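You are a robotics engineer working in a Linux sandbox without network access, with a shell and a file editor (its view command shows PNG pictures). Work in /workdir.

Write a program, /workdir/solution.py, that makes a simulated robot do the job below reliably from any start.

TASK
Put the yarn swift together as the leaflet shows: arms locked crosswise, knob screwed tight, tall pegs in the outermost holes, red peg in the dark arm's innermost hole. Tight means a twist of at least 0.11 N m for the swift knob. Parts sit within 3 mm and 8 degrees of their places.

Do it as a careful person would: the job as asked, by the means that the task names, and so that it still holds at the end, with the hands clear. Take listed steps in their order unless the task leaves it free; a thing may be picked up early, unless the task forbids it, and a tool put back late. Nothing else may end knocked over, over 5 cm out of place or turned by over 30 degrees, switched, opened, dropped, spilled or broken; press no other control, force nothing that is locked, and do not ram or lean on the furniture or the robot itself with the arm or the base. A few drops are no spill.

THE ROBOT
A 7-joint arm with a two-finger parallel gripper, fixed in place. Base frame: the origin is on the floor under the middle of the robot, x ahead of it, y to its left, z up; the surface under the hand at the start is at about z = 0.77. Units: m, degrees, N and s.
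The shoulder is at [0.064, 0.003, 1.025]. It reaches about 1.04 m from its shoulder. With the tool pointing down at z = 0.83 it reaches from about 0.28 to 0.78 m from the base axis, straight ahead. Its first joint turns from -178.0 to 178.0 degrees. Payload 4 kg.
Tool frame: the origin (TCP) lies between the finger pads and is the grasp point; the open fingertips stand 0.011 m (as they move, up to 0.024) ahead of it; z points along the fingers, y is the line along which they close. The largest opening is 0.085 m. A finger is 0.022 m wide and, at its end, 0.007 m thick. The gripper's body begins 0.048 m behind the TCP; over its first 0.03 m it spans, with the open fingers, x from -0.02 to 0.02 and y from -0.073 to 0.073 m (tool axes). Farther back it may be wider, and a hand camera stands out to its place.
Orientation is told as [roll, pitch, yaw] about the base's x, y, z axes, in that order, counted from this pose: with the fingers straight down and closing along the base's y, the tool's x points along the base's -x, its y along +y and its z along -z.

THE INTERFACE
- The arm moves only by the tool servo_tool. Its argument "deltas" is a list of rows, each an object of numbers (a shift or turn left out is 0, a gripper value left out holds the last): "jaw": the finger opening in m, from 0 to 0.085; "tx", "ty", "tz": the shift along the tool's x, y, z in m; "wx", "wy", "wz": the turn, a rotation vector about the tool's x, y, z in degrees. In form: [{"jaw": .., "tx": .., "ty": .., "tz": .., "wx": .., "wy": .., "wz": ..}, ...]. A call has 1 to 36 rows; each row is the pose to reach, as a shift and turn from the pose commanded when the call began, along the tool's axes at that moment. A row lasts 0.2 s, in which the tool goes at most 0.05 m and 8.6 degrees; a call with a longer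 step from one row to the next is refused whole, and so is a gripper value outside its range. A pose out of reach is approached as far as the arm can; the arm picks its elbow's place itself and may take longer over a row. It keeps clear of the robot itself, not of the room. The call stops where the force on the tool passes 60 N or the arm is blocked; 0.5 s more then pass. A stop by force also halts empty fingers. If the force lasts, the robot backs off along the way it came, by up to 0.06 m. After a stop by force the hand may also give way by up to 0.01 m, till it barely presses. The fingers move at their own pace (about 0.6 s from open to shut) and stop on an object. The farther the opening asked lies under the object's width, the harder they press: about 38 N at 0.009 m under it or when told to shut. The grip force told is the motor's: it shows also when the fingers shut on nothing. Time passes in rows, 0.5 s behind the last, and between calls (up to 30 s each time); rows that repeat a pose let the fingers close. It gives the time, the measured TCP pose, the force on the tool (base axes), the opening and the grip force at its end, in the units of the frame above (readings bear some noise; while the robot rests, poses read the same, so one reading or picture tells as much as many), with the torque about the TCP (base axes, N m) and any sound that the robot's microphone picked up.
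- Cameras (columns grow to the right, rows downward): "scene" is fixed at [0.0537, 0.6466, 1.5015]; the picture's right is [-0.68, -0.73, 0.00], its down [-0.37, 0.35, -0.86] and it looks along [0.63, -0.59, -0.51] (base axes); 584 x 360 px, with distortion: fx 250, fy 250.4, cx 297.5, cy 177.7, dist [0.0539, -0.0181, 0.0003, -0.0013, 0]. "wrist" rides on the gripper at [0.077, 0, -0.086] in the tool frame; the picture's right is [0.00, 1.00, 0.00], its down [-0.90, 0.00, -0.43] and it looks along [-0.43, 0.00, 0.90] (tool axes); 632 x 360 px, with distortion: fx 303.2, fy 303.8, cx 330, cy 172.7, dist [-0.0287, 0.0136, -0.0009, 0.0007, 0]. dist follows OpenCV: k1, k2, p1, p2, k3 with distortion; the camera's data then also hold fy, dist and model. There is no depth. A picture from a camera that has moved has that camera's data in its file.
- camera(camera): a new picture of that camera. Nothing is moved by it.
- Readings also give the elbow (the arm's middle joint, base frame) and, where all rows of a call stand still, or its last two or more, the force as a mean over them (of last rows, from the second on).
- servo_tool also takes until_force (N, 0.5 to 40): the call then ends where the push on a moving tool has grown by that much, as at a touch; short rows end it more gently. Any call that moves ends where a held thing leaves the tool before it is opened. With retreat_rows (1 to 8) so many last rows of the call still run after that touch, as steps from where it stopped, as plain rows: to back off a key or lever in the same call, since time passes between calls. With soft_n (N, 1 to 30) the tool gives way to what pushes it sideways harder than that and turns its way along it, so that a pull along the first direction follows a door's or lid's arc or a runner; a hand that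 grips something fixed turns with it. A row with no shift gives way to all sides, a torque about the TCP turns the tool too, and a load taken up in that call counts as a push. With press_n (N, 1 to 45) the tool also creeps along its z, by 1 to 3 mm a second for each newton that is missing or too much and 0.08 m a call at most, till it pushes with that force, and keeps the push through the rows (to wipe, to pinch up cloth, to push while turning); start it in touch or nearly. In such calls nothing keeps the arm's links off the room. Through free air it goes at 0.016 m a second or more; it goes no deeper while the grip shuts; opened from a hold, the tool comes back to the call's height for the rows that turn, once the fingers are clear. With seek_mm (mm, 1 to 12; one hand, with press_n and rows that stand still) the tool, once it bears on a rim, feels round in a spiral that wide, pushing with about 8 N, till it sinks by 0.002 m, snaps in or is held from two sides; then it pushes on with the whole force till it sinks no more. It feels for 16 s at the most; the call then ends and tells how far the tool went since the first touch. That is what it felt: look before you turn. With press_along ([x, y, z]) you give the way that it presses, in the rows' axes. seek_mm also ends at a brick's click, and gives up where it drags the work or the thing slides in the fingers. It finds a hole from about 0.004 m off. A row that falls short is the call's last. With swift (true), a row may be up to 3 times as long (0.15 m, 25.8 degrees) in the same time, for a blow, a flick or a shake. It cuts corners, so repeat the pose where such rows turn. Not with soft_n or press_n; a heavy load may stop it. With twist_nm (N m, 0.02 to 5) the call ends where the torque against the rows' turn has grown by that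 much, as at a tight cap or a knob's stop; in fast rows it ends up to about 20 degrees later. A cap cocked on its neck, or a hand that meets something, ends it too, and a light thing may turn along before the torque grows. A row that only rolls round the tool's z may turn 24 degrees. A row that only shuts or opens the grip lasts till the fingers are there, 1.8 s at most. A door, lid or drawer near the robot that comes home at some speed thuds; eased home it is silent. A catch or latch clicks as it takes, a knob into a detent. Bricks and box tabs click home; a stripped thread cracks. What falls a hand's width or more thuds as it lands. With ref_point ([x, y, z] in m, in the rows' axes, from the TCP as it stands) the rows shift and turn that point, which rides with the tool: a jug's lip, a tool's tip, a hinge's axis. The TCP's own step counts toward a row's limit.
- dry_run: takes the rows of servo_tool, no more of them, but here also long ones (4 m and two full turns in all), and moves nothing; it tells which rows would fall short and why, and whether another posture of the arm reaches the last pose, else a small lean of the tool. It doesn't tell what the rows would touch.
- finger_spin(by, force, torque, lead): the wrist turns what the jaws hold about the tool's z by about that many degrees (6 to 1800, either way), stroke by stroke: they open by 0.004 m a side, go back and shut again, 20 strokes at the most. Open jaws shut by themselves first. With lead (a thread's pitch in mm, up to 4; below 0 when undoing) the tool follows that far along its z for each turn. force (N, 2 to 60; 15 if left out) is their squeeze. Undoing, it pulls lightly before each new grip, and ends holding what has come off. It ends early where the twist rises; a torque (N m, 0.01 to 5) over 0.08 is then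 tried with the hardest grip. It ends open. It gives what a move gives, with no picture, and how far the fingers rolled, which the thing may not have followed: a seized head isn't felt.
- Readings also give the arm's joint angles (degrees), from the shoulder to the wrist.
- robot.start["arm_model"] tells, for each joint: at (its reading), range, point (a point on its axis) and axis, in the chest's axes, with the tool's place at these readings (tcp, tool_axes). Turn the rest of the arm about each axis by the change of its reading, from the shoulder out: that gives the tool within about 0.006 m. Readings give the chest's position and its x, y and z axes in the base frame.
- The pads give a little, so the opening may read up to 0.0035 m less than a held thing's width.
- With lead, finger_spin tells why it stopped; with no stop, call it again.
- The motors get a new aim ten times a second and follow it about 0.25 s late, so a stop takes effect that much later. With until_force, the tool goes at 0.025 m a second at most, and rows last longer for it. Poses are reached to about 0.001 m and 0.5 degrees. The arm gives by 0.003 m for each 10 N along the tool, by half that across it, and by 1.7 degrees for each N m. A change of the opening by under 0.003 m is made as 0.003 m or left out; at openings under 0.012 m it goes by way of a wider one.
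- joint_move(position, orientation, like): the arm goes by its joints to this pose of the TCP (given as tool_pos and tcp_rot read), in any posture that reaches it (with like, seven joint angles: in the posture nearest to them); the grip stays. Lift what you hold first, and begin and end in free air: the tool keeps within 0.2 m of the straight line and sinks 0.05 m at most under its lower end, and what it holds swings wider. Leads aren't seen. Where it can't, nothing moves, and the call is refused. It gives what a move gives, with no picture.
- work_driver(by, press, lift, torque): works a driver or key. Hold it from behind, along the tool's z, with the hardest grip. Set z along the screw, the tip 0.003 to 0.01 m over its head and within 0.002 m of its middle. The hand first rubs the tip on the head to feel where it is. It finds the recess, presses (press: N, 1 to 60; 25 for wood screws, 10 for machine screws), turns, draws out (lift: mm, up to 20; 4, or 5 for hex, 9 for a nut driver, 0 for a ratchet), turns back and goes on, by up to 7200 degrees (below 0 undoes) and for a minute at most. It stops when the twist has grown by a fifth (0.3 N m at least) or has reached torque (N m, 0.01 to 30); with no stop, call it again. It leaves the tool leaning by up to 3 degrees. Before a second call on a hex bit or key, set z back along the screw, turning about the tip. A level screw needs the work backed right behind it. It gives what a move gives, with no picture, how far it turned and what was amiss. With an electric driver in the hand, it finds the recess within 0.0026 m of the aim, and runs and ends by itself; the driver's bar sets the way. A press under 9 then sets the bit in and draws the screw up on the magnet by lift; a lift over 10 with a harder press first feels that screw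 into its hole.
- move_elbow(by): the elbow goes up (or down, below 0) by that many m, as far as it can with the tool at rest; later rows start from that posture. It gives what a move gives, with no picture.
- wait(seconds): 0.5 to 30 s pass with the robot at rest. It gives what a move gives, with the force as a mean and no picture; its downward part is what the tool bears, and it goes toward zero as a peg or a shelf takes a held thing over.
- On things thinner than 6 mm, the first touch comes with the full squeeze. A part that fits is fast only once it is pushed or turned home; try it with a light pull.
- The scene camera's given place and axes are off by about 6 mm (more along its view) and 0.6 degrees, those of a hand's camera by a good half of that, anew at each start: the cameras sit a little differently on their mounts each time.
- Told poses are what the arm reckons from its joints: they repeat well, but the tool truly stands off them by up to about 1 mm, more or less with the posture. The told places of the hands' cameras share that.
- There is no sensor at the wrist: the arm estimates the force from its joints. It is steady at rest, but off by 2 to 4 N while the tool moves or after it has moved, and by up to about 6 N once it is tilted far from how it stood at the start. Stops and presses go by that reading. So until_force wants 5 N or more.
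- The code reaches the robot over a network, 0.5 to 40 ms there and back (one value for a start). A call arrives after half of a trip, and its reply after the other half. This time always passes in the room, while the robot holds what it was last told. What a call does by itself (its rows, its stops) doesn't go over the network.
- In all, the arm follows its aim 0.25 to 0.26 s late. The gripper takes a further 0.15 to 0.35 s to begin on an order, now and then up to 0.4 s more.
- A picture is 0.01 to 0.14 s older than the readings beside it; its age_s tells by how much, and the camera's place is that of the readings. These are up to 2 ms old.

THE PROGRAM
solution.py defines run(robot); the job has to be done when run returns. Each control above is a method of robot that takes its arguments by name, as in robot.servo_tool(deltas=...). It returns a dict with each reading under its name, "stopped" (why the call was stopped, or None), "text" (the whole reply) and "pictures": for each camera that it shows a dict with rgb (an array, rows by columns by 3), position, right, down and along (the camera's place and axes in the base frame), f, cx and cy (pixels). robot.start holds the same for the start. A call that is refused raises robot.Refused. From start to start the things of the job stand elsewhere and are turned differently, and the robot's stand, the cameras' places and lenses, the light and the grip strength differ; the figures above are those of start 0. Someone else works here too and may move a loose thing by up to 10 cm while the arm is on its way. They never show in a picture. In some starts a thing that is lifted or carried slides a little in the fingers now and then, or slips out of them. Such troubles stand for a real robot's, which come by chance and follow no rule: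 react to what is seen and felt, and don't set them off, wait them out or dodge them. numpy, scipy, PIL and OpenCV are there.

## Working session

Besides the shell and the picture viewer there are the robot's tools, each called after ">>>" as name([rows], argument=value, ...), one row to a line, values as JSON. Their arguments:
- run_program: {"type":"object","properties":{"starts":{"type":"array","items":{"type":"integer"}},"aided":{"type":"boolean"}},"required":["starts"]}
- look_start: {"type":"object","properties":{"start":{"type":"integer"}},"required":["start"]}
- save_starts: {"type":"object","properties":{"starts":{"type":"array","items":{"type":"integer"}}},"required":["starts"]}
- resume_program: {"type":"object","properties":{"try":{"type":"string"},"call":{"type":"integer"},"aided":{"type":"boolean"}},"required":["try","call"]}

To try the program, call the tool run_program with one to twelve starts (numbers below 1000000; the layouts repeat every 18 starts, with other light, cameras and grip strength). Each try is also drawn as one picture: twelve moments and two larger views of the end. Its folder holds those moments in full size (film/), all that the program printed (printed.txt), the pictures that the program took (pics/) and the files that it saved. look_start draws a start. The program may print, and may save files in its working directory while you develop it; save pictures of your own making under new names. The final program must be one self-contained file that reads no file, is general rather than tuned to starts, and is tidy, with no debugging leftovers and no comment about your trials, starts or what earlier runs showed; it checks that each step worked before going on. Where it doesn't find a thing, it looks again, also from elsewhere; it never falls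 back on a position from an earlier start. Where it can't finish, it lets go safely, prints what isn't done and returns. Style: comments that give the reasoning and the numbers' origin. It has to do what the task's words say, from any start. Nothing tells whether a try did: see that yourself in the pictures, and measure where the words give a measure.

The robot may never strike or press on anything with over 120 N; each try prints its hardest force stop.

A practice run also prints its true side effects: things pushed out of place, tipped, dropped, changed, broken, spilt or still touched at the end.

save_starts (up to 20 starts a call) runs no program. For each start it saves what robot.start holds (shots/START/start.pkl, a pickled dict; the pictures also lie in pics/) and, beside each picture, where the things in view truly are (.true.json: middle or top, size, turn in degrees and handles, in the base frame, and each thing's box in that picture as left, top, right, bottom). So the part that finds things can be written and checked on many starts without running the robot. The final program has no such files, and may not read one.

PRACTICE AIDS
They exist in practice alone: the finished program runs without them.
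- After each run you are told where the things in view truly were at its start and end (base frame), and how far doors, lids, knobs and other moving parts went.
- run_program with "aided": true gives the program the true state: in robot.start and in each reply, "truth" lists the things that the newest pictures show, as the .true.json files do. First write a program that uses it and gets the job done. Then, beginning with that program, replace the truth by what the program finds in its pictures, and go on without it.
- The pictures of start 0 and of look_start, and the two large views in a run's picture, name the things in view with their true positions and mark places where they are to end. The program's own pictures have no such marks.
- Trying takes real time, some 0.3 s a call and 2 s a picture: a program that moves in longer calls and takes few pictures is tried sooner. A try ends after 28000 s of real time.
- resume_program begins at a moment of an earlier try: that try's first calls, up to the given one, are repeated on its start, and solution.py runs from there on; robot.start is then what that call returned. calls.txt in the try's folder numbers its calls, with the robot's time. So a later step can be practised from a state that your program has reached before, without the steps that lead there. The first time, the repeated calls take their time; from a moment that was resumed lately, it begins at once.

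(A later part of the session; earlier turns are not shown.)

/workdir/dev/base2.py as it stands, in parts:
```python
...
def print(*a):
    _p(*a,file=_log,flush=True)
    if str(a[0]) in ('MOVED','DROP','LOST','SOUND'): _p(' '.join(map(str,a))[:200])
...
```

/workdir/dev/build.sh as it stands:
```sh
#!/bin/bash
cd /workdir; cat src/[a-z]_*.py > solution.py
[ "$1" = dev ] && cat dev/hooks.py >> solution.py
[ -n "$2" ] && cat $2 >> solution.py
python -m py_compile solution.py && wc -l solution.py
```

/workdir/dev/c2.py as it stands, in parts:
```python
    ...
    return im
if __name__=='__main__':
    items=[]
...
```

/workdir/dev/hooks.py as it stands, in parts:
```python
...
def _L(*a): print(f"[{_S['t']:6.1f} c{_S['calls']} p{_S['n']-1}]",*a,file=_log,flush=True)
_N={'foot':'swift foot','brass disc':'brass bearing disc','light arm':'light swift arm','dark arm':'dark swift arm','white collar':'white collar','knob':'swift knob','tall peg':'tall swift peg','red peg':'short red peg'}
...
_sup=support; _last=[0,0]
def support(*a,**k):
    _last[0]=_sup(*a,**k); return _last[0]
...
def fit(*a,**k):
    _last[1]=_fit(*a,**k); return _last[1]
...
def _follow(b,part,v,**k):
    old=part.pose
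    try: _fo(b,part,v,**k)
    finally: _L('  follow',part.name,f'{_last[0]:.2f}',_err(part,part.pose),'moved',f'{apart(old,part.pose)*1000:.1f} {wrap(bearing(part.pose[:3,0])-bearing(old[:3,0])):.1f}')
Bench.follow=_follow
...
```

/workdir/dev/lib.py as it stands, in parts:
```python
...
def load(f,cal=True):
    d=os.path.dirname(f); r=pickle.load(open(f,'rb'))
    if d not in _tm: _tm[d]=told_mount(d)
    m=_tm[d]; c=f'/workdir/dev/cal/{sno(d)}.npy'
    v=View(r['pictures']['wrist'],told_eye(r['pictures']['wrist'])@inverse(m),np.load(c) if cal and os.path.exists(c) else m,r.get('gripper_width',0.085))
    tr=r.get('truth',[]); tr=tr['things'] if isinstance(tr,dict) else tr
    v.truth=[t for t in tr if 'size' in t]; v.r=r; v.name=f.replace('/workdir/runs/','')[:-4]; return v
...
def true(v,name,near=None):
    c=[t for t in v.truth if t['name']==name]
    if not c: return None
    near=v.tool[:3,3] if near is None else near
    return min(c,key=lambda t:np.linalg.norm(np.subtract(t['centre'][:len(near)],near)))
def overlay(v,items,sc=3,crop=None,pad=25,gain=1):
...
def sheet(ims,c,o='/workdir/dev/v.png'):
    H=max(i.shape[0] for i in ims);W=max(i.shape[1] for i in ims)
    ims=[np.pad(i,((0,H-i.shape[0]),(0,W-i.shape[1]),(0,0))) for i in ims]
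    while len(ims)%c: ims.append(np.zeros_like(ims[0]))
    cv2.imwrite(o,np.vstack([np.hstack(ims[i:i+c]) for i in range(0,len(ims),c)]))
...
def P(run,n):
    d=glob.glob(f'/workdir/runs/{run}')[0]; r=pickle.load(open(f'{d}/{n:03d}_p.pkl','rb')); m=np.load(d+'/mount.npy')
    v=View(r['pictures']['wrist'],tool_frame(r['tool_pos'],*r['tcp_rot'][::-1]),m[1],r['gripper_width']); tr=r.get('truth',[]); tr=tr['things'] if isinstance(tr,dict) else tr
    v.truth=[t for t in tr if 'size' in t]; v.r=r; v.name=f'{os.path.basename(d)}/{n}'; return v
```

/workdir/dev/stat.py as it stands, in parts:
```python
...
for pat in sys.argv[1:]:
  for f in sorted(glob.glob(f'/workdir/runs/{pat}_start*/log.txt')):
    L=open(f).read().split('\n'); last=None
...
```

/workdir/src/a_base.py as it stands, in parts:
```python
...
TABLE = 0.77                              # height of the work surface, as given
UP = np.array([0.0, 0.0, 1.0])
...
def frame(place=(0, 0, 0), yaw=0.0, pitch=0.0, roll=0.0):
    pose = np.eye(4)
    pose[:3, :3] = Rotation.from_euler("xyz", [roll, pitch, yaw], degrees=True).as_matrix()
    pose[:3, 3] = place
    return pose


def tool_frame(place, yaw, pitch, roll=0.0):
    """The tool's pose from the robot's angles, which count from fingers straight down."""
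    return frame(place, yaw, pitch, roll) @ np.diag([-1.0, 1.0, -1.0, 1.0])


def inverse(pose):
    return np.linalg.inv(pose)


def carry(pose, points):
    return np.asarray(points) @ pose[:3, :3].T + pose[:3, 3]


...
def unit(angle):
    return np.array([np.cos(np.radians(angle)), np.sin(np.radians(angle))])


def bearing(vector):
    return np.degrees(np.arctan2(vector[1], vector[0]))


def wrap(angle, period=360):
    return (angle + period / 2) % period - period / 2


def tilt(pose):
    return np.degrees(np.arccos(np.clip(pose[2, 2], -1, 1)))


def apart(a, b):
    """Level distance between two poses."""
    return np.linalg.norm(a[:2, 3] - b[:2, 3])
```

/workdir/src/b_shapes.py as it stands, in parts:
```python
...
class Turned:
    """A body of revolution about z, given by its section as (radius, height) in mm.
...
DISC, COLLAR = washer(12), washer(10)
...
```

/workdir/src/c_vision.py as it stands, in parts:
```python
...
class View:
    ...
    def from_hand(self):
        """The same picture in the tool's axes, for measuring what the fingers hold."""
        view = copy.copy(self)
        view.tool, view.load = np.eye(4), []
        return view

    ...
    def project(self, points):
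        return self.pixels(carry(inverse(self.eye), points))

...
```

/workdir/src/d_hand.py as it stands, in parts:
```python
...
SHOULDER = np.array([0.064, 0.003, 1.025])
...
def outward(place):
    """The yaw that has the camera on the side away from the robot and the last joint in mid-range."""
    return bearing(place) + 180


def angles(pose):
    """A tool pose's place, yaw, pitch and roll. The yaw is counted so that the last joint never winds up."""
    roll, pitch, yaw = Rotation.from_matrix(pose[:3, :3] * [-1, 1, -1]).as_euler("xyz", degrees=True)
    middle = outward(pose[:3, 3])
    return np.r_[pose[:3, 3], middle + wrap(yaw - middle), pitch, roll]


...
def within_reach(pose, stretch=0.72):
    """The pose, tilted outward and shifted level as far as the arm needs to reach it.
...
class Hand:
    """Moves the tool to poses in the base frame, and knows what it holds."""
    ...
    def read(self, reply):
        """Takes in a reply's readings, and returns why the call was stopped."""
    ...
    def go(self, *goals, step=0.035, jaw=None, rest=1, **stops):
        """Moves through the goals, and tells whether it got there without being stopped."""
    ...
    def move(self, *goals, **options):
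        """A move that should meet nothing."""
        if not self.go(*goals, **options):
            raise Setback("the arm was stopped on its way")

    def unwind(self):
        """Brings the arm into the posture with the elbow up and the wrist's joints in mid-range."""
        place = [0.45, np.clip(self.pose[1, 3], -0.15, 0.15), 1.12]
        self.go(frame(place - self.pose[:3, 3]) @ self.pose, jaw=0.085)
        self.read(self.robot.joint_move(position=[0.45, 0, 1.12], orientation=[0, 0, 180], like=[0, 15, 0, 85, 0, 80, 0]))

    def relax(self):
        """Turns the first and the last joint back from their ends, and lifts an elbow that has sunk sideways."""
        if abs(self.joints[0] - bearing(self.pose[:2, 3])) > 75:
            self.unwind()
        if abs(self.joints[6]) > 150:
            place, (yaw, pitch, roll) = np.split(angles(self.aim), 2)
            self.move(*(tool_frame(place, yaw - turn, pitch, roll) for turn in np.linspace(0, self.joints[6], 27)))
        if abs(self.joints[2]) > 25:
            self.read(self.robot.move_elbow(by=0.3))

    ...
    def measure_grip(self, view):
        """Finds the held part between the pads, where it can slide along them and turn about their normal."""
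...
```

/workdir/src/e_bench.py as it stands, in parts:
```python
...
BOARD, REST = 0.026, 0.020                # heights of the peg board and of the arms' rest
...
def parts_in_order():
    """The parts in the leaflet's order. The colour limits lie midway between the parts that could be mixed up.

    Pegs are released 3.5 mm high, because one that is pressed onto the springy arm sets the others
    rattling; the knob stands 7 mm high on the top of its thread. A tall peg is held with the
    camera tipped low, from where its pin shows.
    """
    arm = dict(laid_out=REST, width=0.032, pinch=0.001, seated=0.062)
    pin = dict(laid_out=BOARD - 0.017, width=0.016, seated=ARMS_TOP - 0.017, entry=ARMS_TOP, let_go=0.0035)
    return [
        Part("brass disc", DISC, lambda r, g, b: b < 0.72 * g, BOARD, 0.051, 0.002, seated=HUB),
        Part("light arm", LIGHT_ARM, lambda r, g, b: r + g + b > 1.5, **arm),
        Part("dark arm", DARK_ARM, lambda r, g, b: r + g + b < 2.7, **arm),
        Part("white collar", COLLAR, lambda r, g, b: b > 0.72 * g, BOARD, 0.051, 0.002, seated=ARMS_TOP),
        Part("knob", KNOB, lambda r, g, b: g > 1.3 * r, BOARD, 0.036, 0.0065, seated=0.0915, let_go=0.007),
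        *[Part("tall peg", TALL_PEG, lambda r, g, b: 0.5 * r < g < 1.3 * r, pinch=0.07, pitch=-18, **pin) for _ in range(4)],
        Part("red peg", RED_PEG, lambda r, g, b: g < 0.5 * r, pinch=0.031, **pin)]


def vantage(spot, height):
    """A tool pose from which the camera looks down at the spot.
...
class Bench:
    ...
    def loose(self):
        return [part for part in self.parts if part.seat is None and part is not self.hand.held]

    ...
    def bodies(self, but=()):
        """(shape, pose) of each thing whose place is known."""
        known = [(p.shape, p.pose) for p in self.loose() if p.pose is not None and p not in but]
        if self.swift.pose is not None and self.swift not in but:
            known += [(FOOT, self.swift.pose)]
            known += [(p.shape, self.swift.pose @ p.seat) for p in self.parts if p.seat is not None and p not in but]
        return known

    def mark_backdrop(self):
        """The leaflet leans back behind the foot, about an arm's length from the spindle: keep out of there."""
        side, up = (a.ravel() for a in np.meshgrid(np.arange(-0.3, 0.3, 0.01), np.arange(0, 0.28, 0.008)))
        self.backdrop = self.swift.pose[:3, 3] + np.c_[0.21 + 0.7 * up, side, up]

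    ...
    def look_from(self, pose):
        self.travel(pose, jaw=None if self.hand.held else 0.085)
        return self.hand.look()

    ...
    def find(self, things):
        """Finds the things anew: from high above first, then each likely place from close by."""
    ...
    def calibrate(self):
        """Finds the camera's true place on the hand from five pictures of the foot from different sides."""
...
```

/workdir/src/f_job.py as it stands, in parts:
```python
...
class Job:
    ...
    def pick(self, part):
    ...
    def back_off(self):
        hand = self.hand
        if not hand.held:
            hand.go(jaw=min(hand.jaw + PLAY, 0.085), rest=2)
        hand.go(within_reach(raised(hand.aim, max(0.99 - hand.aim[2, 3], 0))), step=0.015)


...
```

```bash
cd /workdir && python - <<'E'
p='src/d_hand.py'; s=open(p).read()
s=s.replace('''        if abs(self.joints[6]) > 150:
            place, (yaw, pitch, roll) = np.split(angles(self.aim), 2)
            self.move(*(tool_frame(place, yaw - turn, pitch, roll) for turn in np.linspace(0, self.joints[6], 27)))
''','''        if abs(self.joints[6]) > 163:
            place, (yaw, pitch, roll) = np.split(angles(self.aim), 2)
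            self.move(*(within_reach(tool_frame(place, yaw - turn, pitch, roll), 0.705)
                        for turn in np.linspace(0, self.joints[6], 27)))
''')
open(p,'w').write(s)
p='dev/hooks.py'; s=open(p).read()
s=s.replace("finally: _L('  follow',part.name,f'{_last[0]:.2f}'","finally: _L('  follow',part.name,f'{_sup(v,part.shape,part.pose,b.bodies([part])):.2f}'")
open(p,'w').write(s)
E
cd dev; cat > d3.py <<'E'
from lib import *
PP={p.name:p for p in parts_in_order()}; h=Hand.__new__(Hand)
for n in (26,27,30,31,33):
    v=P('021_start22',n); t=true(v,'brass bearing disc')
    if n==26:
        h.held=PP['brass disc']; h.grip=inverse(v.tool)@frame(np.array(t['centre'])+[0,0,-.006+.0025])
    h.measure_grip(v.from_hand()); q=v.tool@h.grip; print(n,(carry(q,[0,0,.006])-t['centre'])*1000,tilt(q),t['tilt'],support([v.from_hand()],DISC,h.grip),h.grip[:3,3]*1000)
v=P('021_start14',68); w=P('021_start22',92)
print(v.tool[:3,3],w.tool[:3,3])
sheet([overlay(v,[],sc=1),overlay(w,[],sc=1),overlay(P('021_start14',66),[],sc=1),overlay(P('021_start22',90),[],sc=1)],2)
E
python d3.py; grep -n "  at " ../runs/021_start14/log.txt | sed -n '30,48p' | cut -c1-100
```

```text
26 [-0.12  0.35  0.39] 0.657559747435355 0 0.77815679141763 [ 0.1   0.07 25.51]
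27 [-1.    0.7   0.55] 1.7938467065406414 2 0.7892914207443136 [-0.02  0.07 25.65]
30 [-0.08  0.11  0.78] 1.6383243784349608 2 0.786104951989218 [ 0.19  0.05 25.53]
31 [-0.32  0.39  1.06] 1.6617116442967572 2 0.7828939445317072 [ 0.18  0.05 25.55]
33 [-0.3   0.77  0.4 ] 1.9879472823940088 2 0.772832508506528 [ 0.29  0.02 25.5 ]
[0.47 0.1  1.  ] [0.59 0.09 1.  ]
111:[ 474.5 c142 p51]   at [0.68, -0.07, 0.982, 242.166, -18.075, -0.421]
119:[ 490.9 c152 p55]   at [0.39, 0.315, 0.951, 100.0, -18.0, 0.0]
123:[ 503.8 c159 p57]   at [0.387, -0.11, 0.983, 162.269, -18.263, -0.203]
131:[ 518.6 c169 p61]   at [0.386, 0.364, 0.951, 100.0, -18.0, 0.0]
137:[ 538.0 c179 p63]   at [0.502, -0.29, 1.12, 150.0, 22.0, 0.0]
138:[ 541.6 c181 p64]   at [0.58, 0.0, 1.12, 180.0, 22.0, 0.0]
139:[ 545.2 c183 p65]   at [0.492, 0.307, 1.12, 212.0, 22.0, 0.0]
141:[ 561.7 c185 p66]   at [0.479, 0.007, 1.0, 180.828, 22.0, 0.0]
142:[ 563.9 c187 p67]   at [0.469, 0.099, 1.0, 191.886, 22.0, 0.0]
145:[ 577.8 c189 p68]   at [0.453, 0.347, 1.0, 217.436, 22.0, 0.0]
146:[ 580.0 c191 p69]   at [0.39, 0.416, 1.0, 226.836, 22.0, 0.0]
152:[ 588.3 c193 p70]   at [0.218, 0.311, 1.12, 235.0, 22.0, 0.0]
153:[ 591.5 c195 p71]   at [0.377, 0.124, 1.12, 198.0, 22.0, 0.0]
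154:[ 594.7 c197 p72]   at [0.375, -0.124, 1.12, 162.0, 22.0, 0.0]
155:[ 597.9 c199 p73]   at [0.218, -0.311, 1.12, 125.0, 22.0, 0.0]
156:[ 606.6 c202 p74]   at [0.39, 0.357, 1.0, 222.493, 22.0, 0.0]
157:[ 608.8 c204 p75]   at [0.321, 0.42, 1.0, 232.583, 22.0, 0.0]
161:[ 622.5 c208 p76]   at [0.424, -0.424, 1.12, 135.0, 31.866, 0.0]
162:[ 626.1 c210 p77]   at [0.58, -0.155, 1.12, 165.0, 31.866, 0.0]
```

View /workdir/dev/v.png

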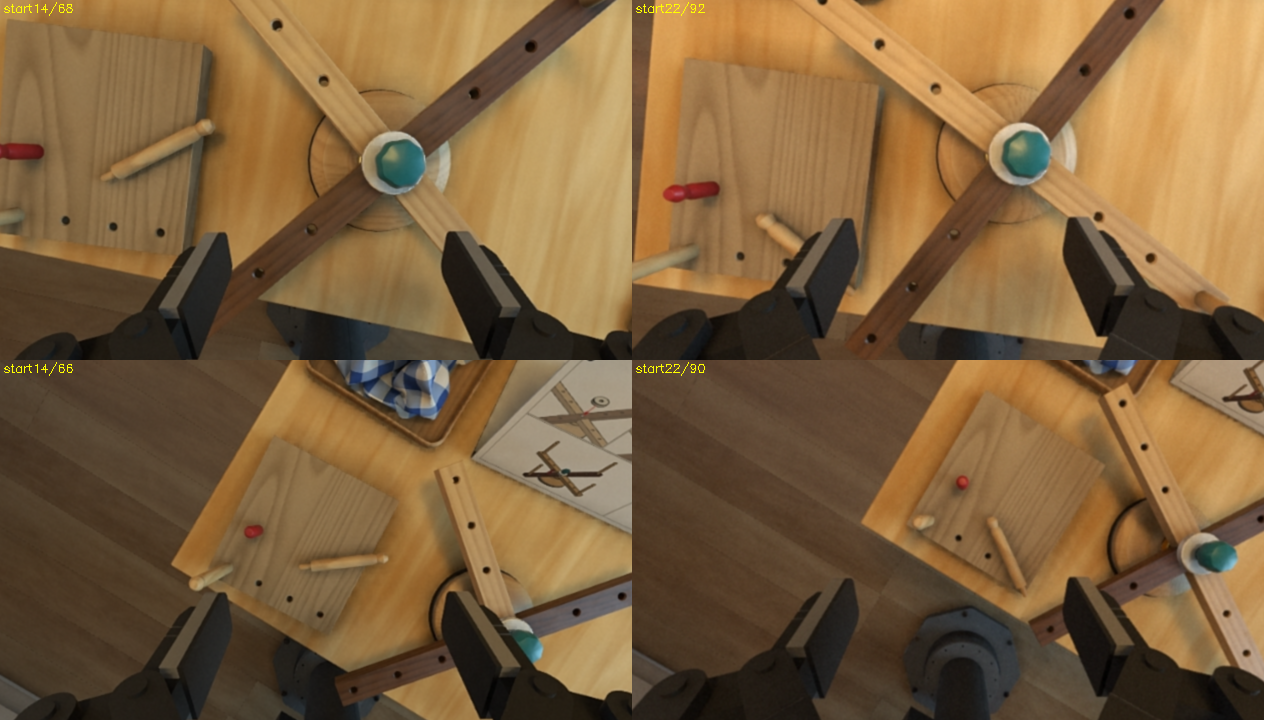

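```bash
cd /workdir && cat > dev/x_drop.py <<'E'

def _run(robot):
    rng=np.random.default_rng(int(robot.start['pictures']['wrist']['rgb'].sum())%100000)
    job=Job(robot); hand,bench=job.hand,job.bench
    for _ in range(3):
        try:
            hand.unwind(); bench.find([job.swift]); bench.calibrate(); bench.mark_backdrop()
            bench.find([p for p in bench.loose() if not p.is_arm]); break
        except Setback: job.back_off()
    talls=sorted(job.pegs[:4],key=lambda p:apart(p.pose,job.swift.pose))
    for part in [job.disc,job.collar,job.knob,talls[0],talls[1],job.pegs[4]]:
        try:
            job.pick(part)
            way=unit(bearing(job.swift.pose[:2,3]+[0.05,0]-hand.aim[:2,3])+rng.uniform(-10,30))*rng.uniform(0,0.06)
            hand.go(frame([*way,rng.uniform(0,0.03)])@hand.aim,step=0.02,rest=0)
            spot=(hand.aim@hand.grip)[:2,3]; hand.held=None; part.pose=None
            hand.go(frame([*way*.3,0])@hand.aim,jaw=part.width+0.006,rest=2)
            job.back_off(); hand.relax()
            n=_S['n']
            for a in (90,210,330): bench.look_from(vantage(spot+0.055*unit(outward(spot)+a),1.0))
            _L('DROP',part.name,n,spot.tolist(),[(t['centre'],t['tilt'],t['yaw']) for t in _S['truth'] if t['name']==_N[part.name]])
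        except Setback: 
            hand.held=None; hand.go(jaw=0.07); job.back_off()
E
dev/build.sh dev dev/x_drop.py
```

```text
1203 solution.py
```

>>> run_program(starts=[23,24,25,26,27,28,29,30], aided=true)

```text
start 23: the program ran to its end; ended at 216 s after 129 calls; force stops 0; side effects: none; picture: runs/022_start23/film.png
truly, at the start (base frame, m): swift foot middle [0.644, 0.081, 0.823], turned -144.0 degrees; brass bearing disc middle [0.625, 0.45, 0.802], turned -84.0 degrees; light swift arm middle [0.743, -0.328, 0.799], turned 14.0 degrees; dark swift arm middle [0.727, -0.264, 0.799], turned 14.0 degrees; white collar middle [0.635, 0.363, 0.801], turned -84.0 degrees; tall swift peg middle [0.48, 0.465, 0.842], turned -84.0 degrees; tall swift peg middle [0.485, 0.415, 0.842], turned -84.0 degrees; tall swift peg middle [0.491, 0.365, 0.842], turned -84.0 degrees; tall swift peg middle [0.497, 0.316, 0.842], turned -84.0 degrees; short red peg middle [0.549, 0.457, 0.812], turned -84.0 degrees; swift knob middle [0.558, 0.378, 0.811], turned -84.0 degrees; peg board middle [0.576, 0.4, 0.783], turned -84.0 degrees
truly, at the end (base frame, m): swift foot middle [0.644, 0.081, 0.823], turned -144.0 degrees; brass bearing disc middle [0.626, 0.451, 0.802], turned -83.0 degrees; light swift arm middle [0.743, -0.328, 0.799], turned 14.0 degrees; dark swift arm middle [0.727, -0.264, 0.799], turned 14.0 degrees; white collar middle [0.645, 0.349, 0.801], turned -81.0 degrees; tall swift peg middle [0.48, 0.465, 0.842], turned -84.0 degrees; tall swift peg middle [0.485, 0.415, 0.842], turned -84.0 degrees; tall swift peg middle [0.491, 0.365, 0.842], turned -92.0 degrees; tall swift peg middle [0.551, 0.234, 0.778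], turned -163.0 degrees; short red peg middle [0.571, 0.388, 0.828], turned -92.0 degrees; swift knob middle [0.592, 0.321, 0.811], turned -86.0 degrees; peg board middle [0.576, 0.4, 0.783], turned -84.0 degrees; checked napkin middle [0.869, 0.415, 0.807], its own corners [[0.95, 0.32, 0.783], [0.796, 0.455, 0.775], [0.908, 0.497, 0.775], [0.93, 0.472, 0.775]], 23% lying open

start 24: the program ran to its end; ended at 230 s after 135 calls; force stops 0; side effects: none; picture: runs/022_start24/film.png
truly, at the start (base frame, m): swift foot middle [0.533, 0.096, 0.823], turned -21.0 degrees; brass bearing disc middle [0.584, 0.372, 0.802], turned -91.0 degrees; light swift arm middle [0.599, -0.386, 0.799], turned -7.0 degrees; dark swift arm middle [0.607, -0.32, 0.799], turned -7.0 degrees; white collar middle [0.584, 0.284, 0.801], turned -91.0 degrees; tall swift peg middle [0.442, 0.404, 0.842], turned -91.0 degrees; tall swift peg middle [0.441, 0.354, 0.842], turned -91.0 degrees; tall swift peg middle [0.441, 0.304, 0.842], turned -91.0 degrees; tall swift peg middle [0.44, 0.254, 0.842], turned -91.0 degrees; short red peg middle [0.509, 0.389, 0.812], turned -91.0 degrees; swift knob middle [0.509, 0.309, 0.811], turned -91.0 degrees; peg board middle [0.529, 0.329, 0.783], turned -91.0 degrees
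truly, at the end (base frame, m): swift foot middle [0.533, 0.096, 0.823], turned -21.0 degrees; brass bearing disc middle [0.612, 0.321, 0.802], turned -78.0 degrees; light swift arm middle [0.599, -0.386, 0.799], turned -7.0 degrees; dark swift arm middle [0.607, -0.32, 0.799], turned -7.0 degrees; white collar middle [0.58, 0.273, 0.801], turned -94.0 degrees; tall swift peg middle [0.442, 0.404, 0.841], turned -91.0 degrees; tall swift peg middle [0.441, 0.354, 0.841], turned -91.0 degrees; tall swift peg middle [0.452, 0.221, 0.801], turned 62.0 degrees; tall swift peg middle [0.432, 0.177, 0.789], turned 172.0 degrees; short red peg middle [0.516, 0.378, 0.828], turned -92.0 degrees; swift knob middle [0.516, 0.277, 0.811], turned -91.0 degrees; peg board middle [0.529, 0.329, 0.783], turned -91.0 degrees; checked napkin middle [0.819, 0.365, 0.807], its own corners [[0.9, 0.27, 0.783], [0.746, 0.405, 0.775], [0.858, 0.447, 0.775], [0.88, 0.422, 0.775]], 23% lying open

start 25: the program ran to its end; ended at 235 s after 145 calls; force stops 0; side effects: none; picture: runs/022_start25/film.png
truly, at the start (base frame, m): swift foot middle [0.506, 0.003, 0.823], turned -23.0 degrees; brass bearing disc middle [0.529, 0.378, 0.802], turned -81.0 degrees; light swift arm middle [0.579, -0.393, 0.799], turned 7.0 degrees; dark swift arm middle [0.571, -0.328, 0.799], turned 7.0 degrees; white collar middle [0.543, 0.291, 0.801], turned -81.0 degrees; tall swift peg middle [0.383, 0.387, 0.842], turned -81.0 degrees; tall swift peg middle [0.391, 0.338, 0.842], turned -81.0 degrees; tall swift peg middle [0.398, 0.288, 0.842], turned -81.0 degrees; tall swift peg middle [0.406, 0.239, 0.842], turned -81.0 degrees; short red peg middle [0.453, 0.382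, 0.812], turned -81.0 degrees; swift knob middle [0.465, 0.303, 0.811], turned -81.0 degrees; arm rest board middle [0.575, -0.36, 0.78], turned -83.0 degrees
truly, at the end (base frame, m): swift foot middle [0.506, 0.003, 0.823], turned -23.0 degrees; brass bearing disc middle [0.53, 0.376, 0.802], turned -76.0 degrees; light swift arm middle [0.579, -0.393, 0.799], turned 7.0 degrees; dark swift arm middle [0.571, -0.328, 0.799], turned 7.0 degrees; white collar middle [0.553, 0.257, 0.801], turned -82.0 degrees; tall swift peg middle [0.383, 0.387, 0.841], turned -81.0 degrees; tall swift peg middle [0.391, 0.338, 0.841], turned -81.0 degrees; tall swift peg middle [0.406, 0.278, 0.858], turned -85.0 degrees; tall swift peg middle [0.512, 0.175, 0.778], turned -137.0 degrees; short red peg middle [0.481, 0.341, 0.828], turned -86.0 degrees; swift knob middle [0.465, 0.311, 0.811], turned 102.0 degrees; peg board middle [0.481, 0.326, 0.783], turned -81.0 degrees; checked napkin middle [0.769, 0.365, 0.807], its own corners [[0.85, 0.27, 0.783], [0.696, 0.405, 0.775], [0.808, 0.447, 0.775], [0.83, 0.422, 0.775]], 23% lying open

start 26: the program ran to its end; ended at 226 s after 134 calls; force stops 0; side effects: none; picture: runs/022_start26/film.png
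truly, at the start (base frame, m): swift foot middle [0.494, -0.032, 0.823], turned -128.0 degrees; brass bearing disc middle [0.522, 0.37, 0.802], turned -83.0 degrees; light swift arm middle [0.591, -0.385, 0.799], turned 6.0 degrees; dark swift arm middle [0.584, -0.319, 0.799], turned 6.0 degrees; white collar middle [0.533, 0.283, 0.801], turned -83.0 degrees; tall swift peg middle [0.377, 0.384, 0.842], turned -83.0 degrees; tall swift peg middle [0.383, 0.334, 0.842], turned -83.0 degrees; tall swift peg middle [0.389, 0.284, 0.842], turned -83.0 degrees; tall swift peg middle [0.395, 0.235, 0.842], turned -83.0 degrees; short red peg middle [0.446, 0.377, 0.812], turned -83.0 degrees; swift knob middle [0.456, 0.298, 0.811], turned -83.0 degrees
truly, at the end (base frame, m): swift foot middle [0.494, -0.032, 0.823], turned -128.0 degrees; brass bearing disc middle [0.55, 0.312, 0.809], turned -77.0 degrees; light swift arm middle [0.591, -0.385, 0.799], turned 6.0 degrees; dark swift arm middle [0.584, -0.319, 0.799], turned 6.0 degrees; white collar middle [0.534, 0.281, 0.801], turned -82.0 degrees; tall swift peg middle [0.377, 0.384, 0.841], turned -83.0 degrees; tall swift peg middle [0.383, 0.334, 0.841], turned -83.0 degrees; tall swift peg middle [0.431, 0.241, 0.858], turned -88.0 degrees; tall swift peg middle [0.476, 0.197, 0.778], turned -90.0 degrees; short red peg middle [0.45, 0.346, 0.828], turned -88.0 degrees; swift knob middle [0.494, 0.27, 0.814], turned 83.0 degrees; peg board middle [0.473, 0.32, 0.783], turned -83.0 degrees; checked napkin middle [0.769, 0.365, 0.807], its own corners [[0.85, 0.27, 0.783], [0.696, 0.405, 0.775], [0.808, 0.447, 0.775], [0.83, 0.422, 0.775]], 23% lying open

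start 27: the program ran to its end; ended at 202 s after 117 calls; force stops 0; side effects: none; picture: runs/022_start27/film.png
truly, at the start (base frame, m): swift foot middle [0.44, 0.033, 0.823], turned -51.0 degrees; brass bearing disc middle [0.485, 0.429, 0.802], turned -90.0 degrees; light swift arm middle [0.61, -0.317, 0.799], turned 4.0 degrees; dark swift arm middle [0.606, -0.251, 0.799], turned 4.0 degrees; white collar middle [0.485, 0.341, 0.801], turned -90.0 degrees; tall swift peg middle [0.342, 0.46, 0.842], turned -90.0 degrees; tall swift peg middle [0.342, 0.41, 0.842], turned -90.0 degrees; tall swift peg middle [0.342, 0.36, 0.842], turned -90.0 degrees; tall swift peg middle [0.342, 0.31, 0.842], turned -90.0 degrees; short red peg middle [0.41, 0.445, 0.812], turned -90.0 degrees; swift knob middle [0.41, 0.365, 0.811], turned -90.0 degrees; yarn swift leaflet middle [0.803, 0.058, 0.903], turned -80.0 degrees; arm rest board middle [0.608, -0.284, 0.78], turned -86.0 degrees
truly, at the end (base frame, m): swift foot middle [0.44, 0.033, 0.823], turned -51.0 degrees; brass bearing disc middle [0.503, 0.362, 0.81], turned -96.0 degrees; light swift arm middle [0.61, -0.317, 0.799], turned 4.0 degrees; dark swift arm middle [0.606, -0.251, 0.799], turned 4.0 degrees; white collar middle [0.485, 0.338, 0.801], turned -89.0 degrees; tall swift peg middle [0.342, 0.46, 0.841], turned -90.0 degrees; tall swift peg middle [0.342, 0.41, 0.841], turned -90.0 degrees; tall swift peg middle [0.359, 0.253, 0.778], turned -124.0 degrees; tall swift peg middle [0.32, 0.184, 0.778], turned -36.0 degrees; short red peg middle [0.41, 0.445, 0.812], turned -90.0 degrees; swift knob middle [0.429, 0.382, 0.811], turned 33.0 degrees; peg board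 middle [0.43, 0.385, 0.783], turned -90.0 degrees; checked napkin middle [0.719, 0.415, 0.807], its own corners [[0.8, 0.32, 0.783], [0.646, 0.455, 0.775], [0.758, 0.497, 0.775], [0.78, 0.472, 0.775]], 23% lying open; linen tray middle [0.74, 0.415, 0.781], turned -90.0 degrees

start 28: the program ran to its end; ended at 235 s after 143 calls; force stops 0; side effects: none; picture: runs/022_start28/film.png
truly, at the start (base frame, m): swift foot middle [0.527, -0.016, 0.823], turned 147.0 degrees; brass bearing disc middle [0.579, 0.376, 0.802], turned -89.0 degrees; light swift arm middle [0.605, -0.402, 0.799], turned 6.0 degrees; dark swift arm middle [0.599, -0.336, 0.799], turned 6.0 degrees; white collar middle [0.581, 0.288, 0.801], turned -89.0 degrees; tall swift peg middle [0.436, 0.405, 0.842], turned -89.0 degrees; tall swift peg middle [0.437, 0.355, 0.842], turned -89.0 degrees; tall swift peg middle [0.438, 0.305, 0.842], turned -89.0 degrees; tall swift peg middle [0.439, 0.255, 0.842], turned -89.0 degrees; short red peg middle [0.504, 0.391, 0.811], turned -89.0 degrees; swift knob middle [0.506, 0.311, 0.811], turned -89.0 degrees; arm rest board middle [0.602, -0.369, 0.78], turned -84.0 degrees; yarn swift leaflet middle [0.914, 0.002, 0.903], turned -74.0 degrees
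truly, at the end (base frame, m): swift foot middle [0.527, -0.016, 0.823], turned 147.0 degrees; brass bearing disc middle [0.58, 0.374, 0.802], turned -86.0 degrees; light swift arm middle [0.605, -0.402, 0.799], turned 6.0 degrees; dark swift arm middle [0.599, -0.336, 0.799], turned 6.0 degrees; white collar middle [0.592, 0.18, 0.775], turned 82.0 degrees; tall swift peg middle [0.436, 0.405, 0.842], turned -89.0 degrees; tall swift peg middle [0.437, 0.355, 0.842], turned -89.0 degrees; tall swift peg middle [0.47, 0.178, 0.789], turned 160.0 degrees; tall swift peg middle [0.421, 0.153, 0.778], turned -24.0 degrees; short red peg middle [0.504, 0.397, 0.821], turned -81.0 degrees; swift knob middle [0.54, 0.254, 0.813], turned -1.0 degrees; peg board middle [0.525, 0.331, 0.783], turned -89.0 degrees; checked napkin middle [0.819, 0.365, 0.807], its own corners [[0.9, 0.27, 0.783], [0.746, 0.405, 0.775], [0.858, 0.447, 0.775], [0.88, 0.422, 0.775]], 23% lying open

start 29: the program ran to its end; ended at 205 s after 116 calls; force stops 0; side effects: sw peg2 on the floor; picture: runs/022_start29/film.png
truly, at the start (base frame, m): swift foot middle [0.642, 0.102, 0.823], turned -2.0 degrees; brass bearing disc middle [0.63, 0.439, 0.802], turned -88.0 degrees; light swift arm middle [0.638, -0.322, 0.799], turned -13.0 degrees; dark swift arm middle [0.653, -0.258, 0.799], turned -13.0 degrees; white collar middle [0.633, 0.351, 0.801], turned -88.0 degrees; tall swift peg middle [0.485, 0.464, 0.842], turned -88.0 degrees; tall swift peg middle [0.487, 0.415, 0.842], turned -88.0 degrees; tall swift peg middle [0.49, 0.365, 0.842], turned -88.0 degrees; tall swift peg middle [0.492, 0.315, 0.842], turned -88.0 degrees; short red peg middle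 [0.554, 0.452, 0.811], turned -88.0 degrees; swift knob middle [0.557, 0.372, 0.811], turned -88.0 degrees; peg board middle [0.576, 0.393, 0.783], turned -88.0 degrees
truly, at the end (base frame, m): swift foot middle [0.642, 0.102, 0.823], turned -2.0 degrees; brass bearing disc middle [0.651, 0.383, 0.802], turned -91.0 degrees; light swift arm middle [0.638, -0.322, 0.799], turned -13.0 degrees; dark swift arm middle [0.653, -0.258, 0.799], turned -13.0 degrees; white collar middle [0.631, 0.336, 0.801], turned -91.0 degrees; tall swift peg middle [0.485, 0.464, 0.841], turned -88.0 degrees; tall swift peg middle [0.487, 0.414, 0.842], turned -88.0 degrees; tall swift peg middle [0.235, 0.324, 0.008], turned 57.0 degrees; tall swift peg middle [0.527, 0.21, 0.778], turned -171.0 degrees; short red peg middle [0.562, 0.439, 0.828], turned -105.0 degrees; swift knob middle [0.551, 0.343, 0.811], turned -89.0 degrees; peg board middle [0.576, 0.393, 0.783], turned -88.0 degrees

start 30: the program ran to its end; ended at 220 s after 131 calls; force stops 0; side effects: none; picture: runs/022_start30/film.png
truly, at the start (base frame, m): swift foot middle [0.49, -0.067, 0.823], turned 160.0 degrees; brass bearing disc middle [0.528, 0.343, 0.802], turned -85.0 degrees; light swift arm middle [0.607, -0.448, 0.799], turned -12.0 degrees; dark swift arm middle [0.62, -0.383, 0.799], turned -12.0 degrees; white collar middle [0.536, 0.256, 0.801], turned -85.0 degrees; tall swift peg middle [0.383, 0.362, 0.842], turned -85.0 degrees; tall swift peg middle [0.387, 0.312, 0.842], turned -85.0 degrees; tall swift peg middle [0.391, 0.263, 0.842], turned -85.0 degrees; tall swift peg middle [0.396, 0.213, 0.842], turned -85.0 degrees; short red peg middle [0.452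, 0.353, 0.812], turned -85.0 degrees; swift knob middle [0.459, 0.273, 0.811], turned -85.0 degrees; peg board middle [0.477, 0.295, 0.783], turned -85.0 degrees
truly, at the end (base frame, m): swift foot middle [0.49, -0.067, 0.823], turned 160.0 degrees; brass bearing disc middle [0.539, 0.295, 0.808], turned -84.0 degrees; light swift arm middle [0.607, -0.448, 0.799], turned -12.0 degrees; dark swift arm middle [0.62, -0.383, 0.799], turned -12.0 degrees; white collar middle [0.535, 0.252, 0.801], turned -85.0 degrees; tall swift peg middle [0.383, 0.362, 0.842], turned -85.0 degrees; tall swift peg middle [0.387, 0.312, 0.842], turned -85.0 degrees; tall swift peg middle [0.426, 0.16, 0.794], turned -62.0 degrees; tall swift peg middle [0.421, 0.113, 0.778], turned -173.0 degrees; short red peg middle [0.475, 0.302, 0.828], turned -95.0 degrees; swift knob middle [0.481, 0.162, 0.785], turned 124.0 degrees; peg board middle [0.477, 0.295, 0.783], turned -85.0 degrees; checked napkin middle [0.769, 0.315, 0.807], its own corners [[0.85, 0.22, 0.783], [0.696, 0.355, 0.775], [0.808, 0.397, 0.775], [0.83, 0.372, 0.775]], 23% lying open
```

```bash
cd /workdir; cat > dev/drops.py <<'E'
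from lib import *
import re
NAME={'brass disc':'brass bearing disc','white collar':'white collar','knob':'swift knob','tall peg':'tall swift peg','red peg':'short red peg'}
def drops(pat='022'):
    for f in sorted(glob.glob(f'/workdir/runs/{pat}_start*/log.txt')):
        run=f.split('/')[-2]
        for l in open(f):
            m=re.search(r'DROP ([a-z ]+) (\d+) (\[[^\]]*\])',l)
            if m: yield run,m.group(1),int(m.group(2)),np.array(eval(m.group(3)))
if __name__=='__main__':
    ims=[]; seen={}
    for run,nm,n,spot in drops():
        v=P(run,n); T=[t for t in v.truth if t['name']==NAME[nm] and not (nm=='tall peg' and abs(t['centre'][2]-.8415)<.002) and (run,tuple(t['centre'])) not in seen]
        if not T: print(run,nm,'none'); continue
        t=min(T,key=lambda t:np.linalg.norm(t['centre'][:2]-spot)); seen[run,tuple(t['centre'])]=1
        print(run[-2:],nm,n,'off %.0f'%(1000*np.linalg.norm(t['centre'][:2]-spot)),'z',t['centre'][2],'tilt',t['tilt'],end=' | ')
        if t['tilt']>3 or t['centre'][2]>.82:
            c=v.project(np.array(t['centre'])); im=overlay(v,[],sc=2); im=cv2.getRectSubPix(im,(256,200),tuple(map(float,c*2))); cv2.putText(im,f"{run[-2:]} {nm} {t['tilt']} {t['centre'][2]}",(3,12),0,.4,(0,255,255)); ims.append(im)
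    sheet(ims,5)
E
cd dev; python drops.py; grep SETBACK ../runs/022*/log.txt | cut -c9-120
```

```text
23 white collar 21 off 4 z 0.801 tilt 0 | 23 knob 26 off 19 z 0.811 tilt 0 | 23 tall peg 31 off 75 z 0.778 tilt 90 | 022_start23 tall peg none
23 red peg 41 off 19 z 0.828 tilt 0 | 24 brass disc 21 off 15 z 0.808 tilt 14 | 24 knob 28 off 7 z 0.811 tilt 0 | 24 tall peg 33 off 70 z 0.789 tilt 101 | 24 tall peg 38 off 68 z 0.801 tilt 113 | 24 red peg 43 off 4 z 0.828 tilt 0 | 25 brass disc 21 off 1 z 0.802 tilt 0 | 25 white collar 26 off 8 z 0.801 tilt 0 | 25 knob 31 off 24 z 0.811 tilt 180 | 25 tall peg 36 off 87 z 0.778 tilt 90 | 25 tall peg 41 off 3 z 0.858 tilt 0 | 25 red peg 46 off 15 z 0.828 tilt 0 | 26 brass disc 21 off 15 z 0.81 tilt 18 | 26 knob 27 off 15 z 0.814 tilt 162 | 26 tall peg 32 off 66 z 0.778 tilt 90 | 26 tall peg 37 off 15 z 0.858 tilt 0 | 26 red peg 42 off 8 z 0.828 tilt 0 | 27 brass disc 19 off 16 z 0.81 tilt 20 | 27 knob 25 off 79 z 0.813 tilt 90 | 27 tall peg 30 off 82 z 0.778 tilt 90 | 27 tall peg 35 off 81 z 0.778 tilt 90 | 28 brass disc 21 off 2 z 0.802 tilt 0 | 28 white collar 26 off 72 z 0.775 tilt 180 | 28 knob 31 off 18 z 0.813 tilt 90 | 28 tall peg 36 off 84 z 0.778 tilt 90 | 28 tall peg 41 off 92 z 0.789 tilt 101 | 28 red peg 46 off 9 z 0.821 tilt 13 | 29 brass disc 19 off 4 z 0.802 tilt 0 | 29 tall peg 27 off 88 z 0.778 tilt 90 | 29 tall peg 32 off 306 z 0.008 tilt 90 | 29 red peg 37 off 4 z 0.828 tilt 0 | 30 brass disc 21 off 12 z 0.808 tilt 14 | 30 knob 27 off 66 z 0.785 tilt 180 | 30 tall peg 32 off 75 z 0.778 tilt 90 | 30 tall peg 37 off 83 z 0.794 tilt 95 | 30 red peg 42 off 14 z 0.828 tilt 0 | 022_start23/log.txt:[  91.0 c44 p18] SETBACK the brass disc slipped out of the fingers
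022_start24/log.txt:[ 121.6 c63 p25] SETBACK the white collar is no longer where it was
022_start26/log.txt:[ 119.1 c63 p24] SETBACK the arm was stopped on its way
022_start27/log.txt:[ 105.0 c55 p22] SETBACK the white collar is no longer where it was
022_start27/log.txt:[ 196.6 c114 p38] SETBACK the arm was stopped on its way
022_start29/log.txt:[ 114.9 c59 p23] SETBACK the fingers did not close on the white collar
022_start29/log.txt:[ 124.2 c64 p24] SETBACK the knob is no longer where it was
022_start30/log.txt:[ 115.3 c62 p24] SETBACK the arm was stopped on its way
```

View /workdir/dev/v.png

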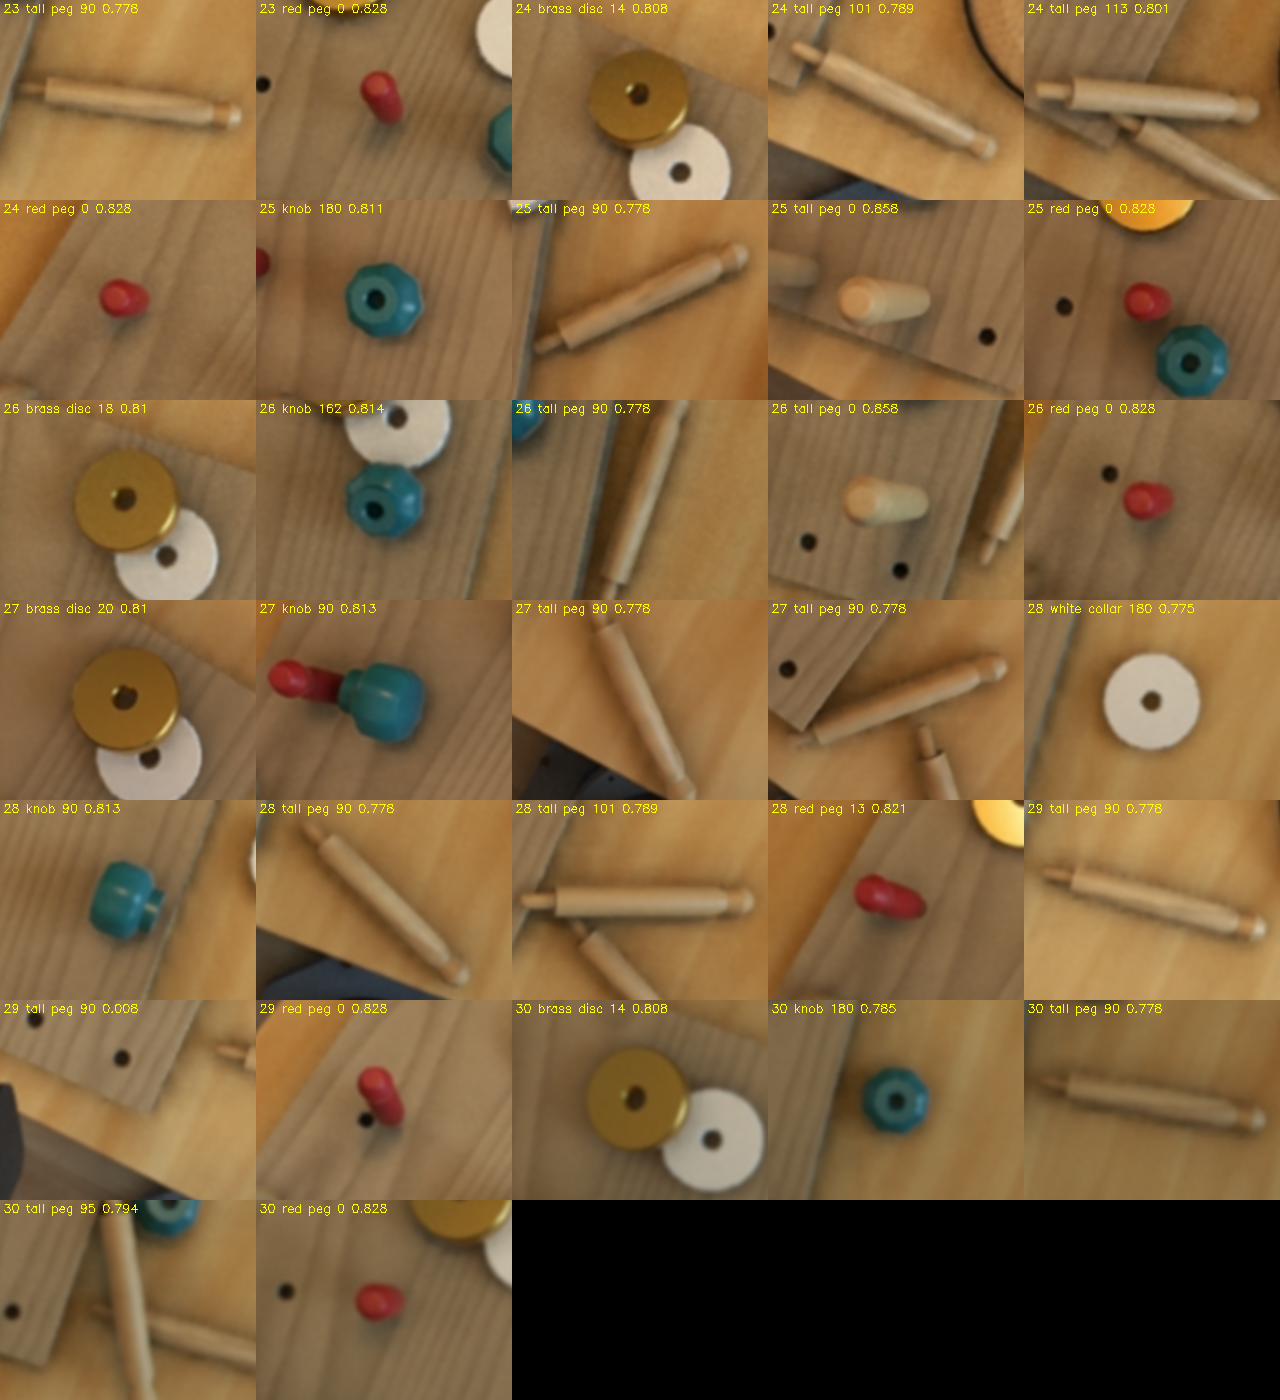

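```bash
cd /workdir/dev && cat > d4.py <<'E'
from drops import *
K2=Turned([(4,6),(4,0,1),(10,0,1),(10,6),(13.5,6,1),(17.4,12.5),(17.6,23),(15,30,1),(8,31),(0,31),(0,6)])
def resting(shape, spot, level, yaw, lean):
    middle = shape.radius if lean == 90 else shape.height / 2
    return frame([*spot, TABLE + level + middle], yaw, lean) @ frame(-shape.height / 2 * UP)
ims=[]
for run,n,lean in (('022_start28',31,90),('022_start27',25,90),('022_start25',31,180)):
    V=[P(run,n+k) for k in range(3)]; t=true(V[0],'swift knob')
    c=[(support(V,K2,p),p) for y in range(0,360,10) for p in [fit(V,K2,resting(K2,t['centre'][:2],BOARD,y,lean),[2,2,1,5,5,5],axes=frame(t['centre']))]]
    s,p=max(c,key=lambda f:f[0]); print(s,tilt(p),(carry(p,[0,0,.0155])-t['centre'])*1000,t['size'])
    ims+=[overlay(v,[(K2,p)],sc=7,crop=(56,50),gain=1.6) for v in V]
sheet(ims,3)
def wrist_joints(pose):
    wrist = pose[:3,3] - 0.31*pose[:3,2] - SHOULDER
    span = min(np.linalg.norm(wrist), 0.73)
    dip = np.arccos(wrist[2] / np.linalg.norm(wrist)) + np.arccos((span ** 2 + 0.314 ** 2 - 0.421 ** 2) / (2 * span * 0.314))
    forearm = frame(yaw=bearing(wrist), pitch=np.degrees(dip))
    return wrap(Rotation.from_matrix(forearm[:3,:3].T @ pose[:3,:3]).as_euler("ZYZ", degrees=True)+[0,0,180])
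for run,ns in (('021_start5',(7,9,15,22,26,52,54,58,62,64,70,74,80)),):
    for n in ns:
        r=pickle.load(open(f'/workdir/runs/{run}/{n:03d}_p.pkl','rb')); print(np.round(r['tcp_rot']),np.round(wrist_joints(tool_frame(r['tool_pos'],*r['tcp_rot'][::-1]))),np.round(r['joint angles'])[[4,5,6,2]])
print([t for t in V[0].truth if 'board' in t['name']])
E
python d4.py
```

```text
0.6675849794407018 91.76009188687927 [-1.02 -0.64  0.29] [0.036, 0.036, 0.031]
0.5340266429425089 90.74069851805007 [-0.63  0.37  1.55] [0.036, 0.036, 0.031]
0.6461793165970867 176.57409027933997 [-0.24  0.43  1.01] [0.036, 0.036, 0.031]
[ 0. -0. 78.] [  0.  72. 110.] [-19.  74. -99.  26.]
[  0.  -0. -62.] [  -0.   72. -109.] [ 19.  74.  97. -26.]
[   0.   38. -148.] [-12.  15.  15.] [ 19.  16. -22.  -8.]
[ -0.   8. 150.] [-8. 78. 74.] [  7.  79. -73.   0.]
[  -0.    8. -166.] [  6.  78. -45.] [  8.  79.  41. -15.]
[  0. -18. -42.] [ -12.   72. -136.] [ 34.  76. 129. -24.]
[ -0. -18. 100.] [ 19.  60. 102.] [ -18.   61. -103.   -1.]
[ -0. -18. 168.] [ 1. 84.  1.] [ 4. 84. -6. -9.]
[  0. -18.  38.] [  7.  76. 156.] [ -23.   78. -152.   17.]
[ -0. -18.  38.] [  7.  69. 156.] [ -23.   71. -151.   17.]
[   0.   24. -168.] [-1. 39.  2.] [ 6. 39. -6. -8.]
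[  0. -18. 170.] [14. 91. 50.] [ -7.  92. -53.  -8.]
[  -0.   -0. -140.] [ 0. 74.  3.] [ 11.  75.  -8. -12.]
[{'name': 'peg board', 'centre': [0.482, 0.326, 0.783], 'size': [0.2, 0.22, 0.026], 'yaw': -81.0, 'tilt': 0, 'foot_top_z': [0.77, 0.796]}]
```

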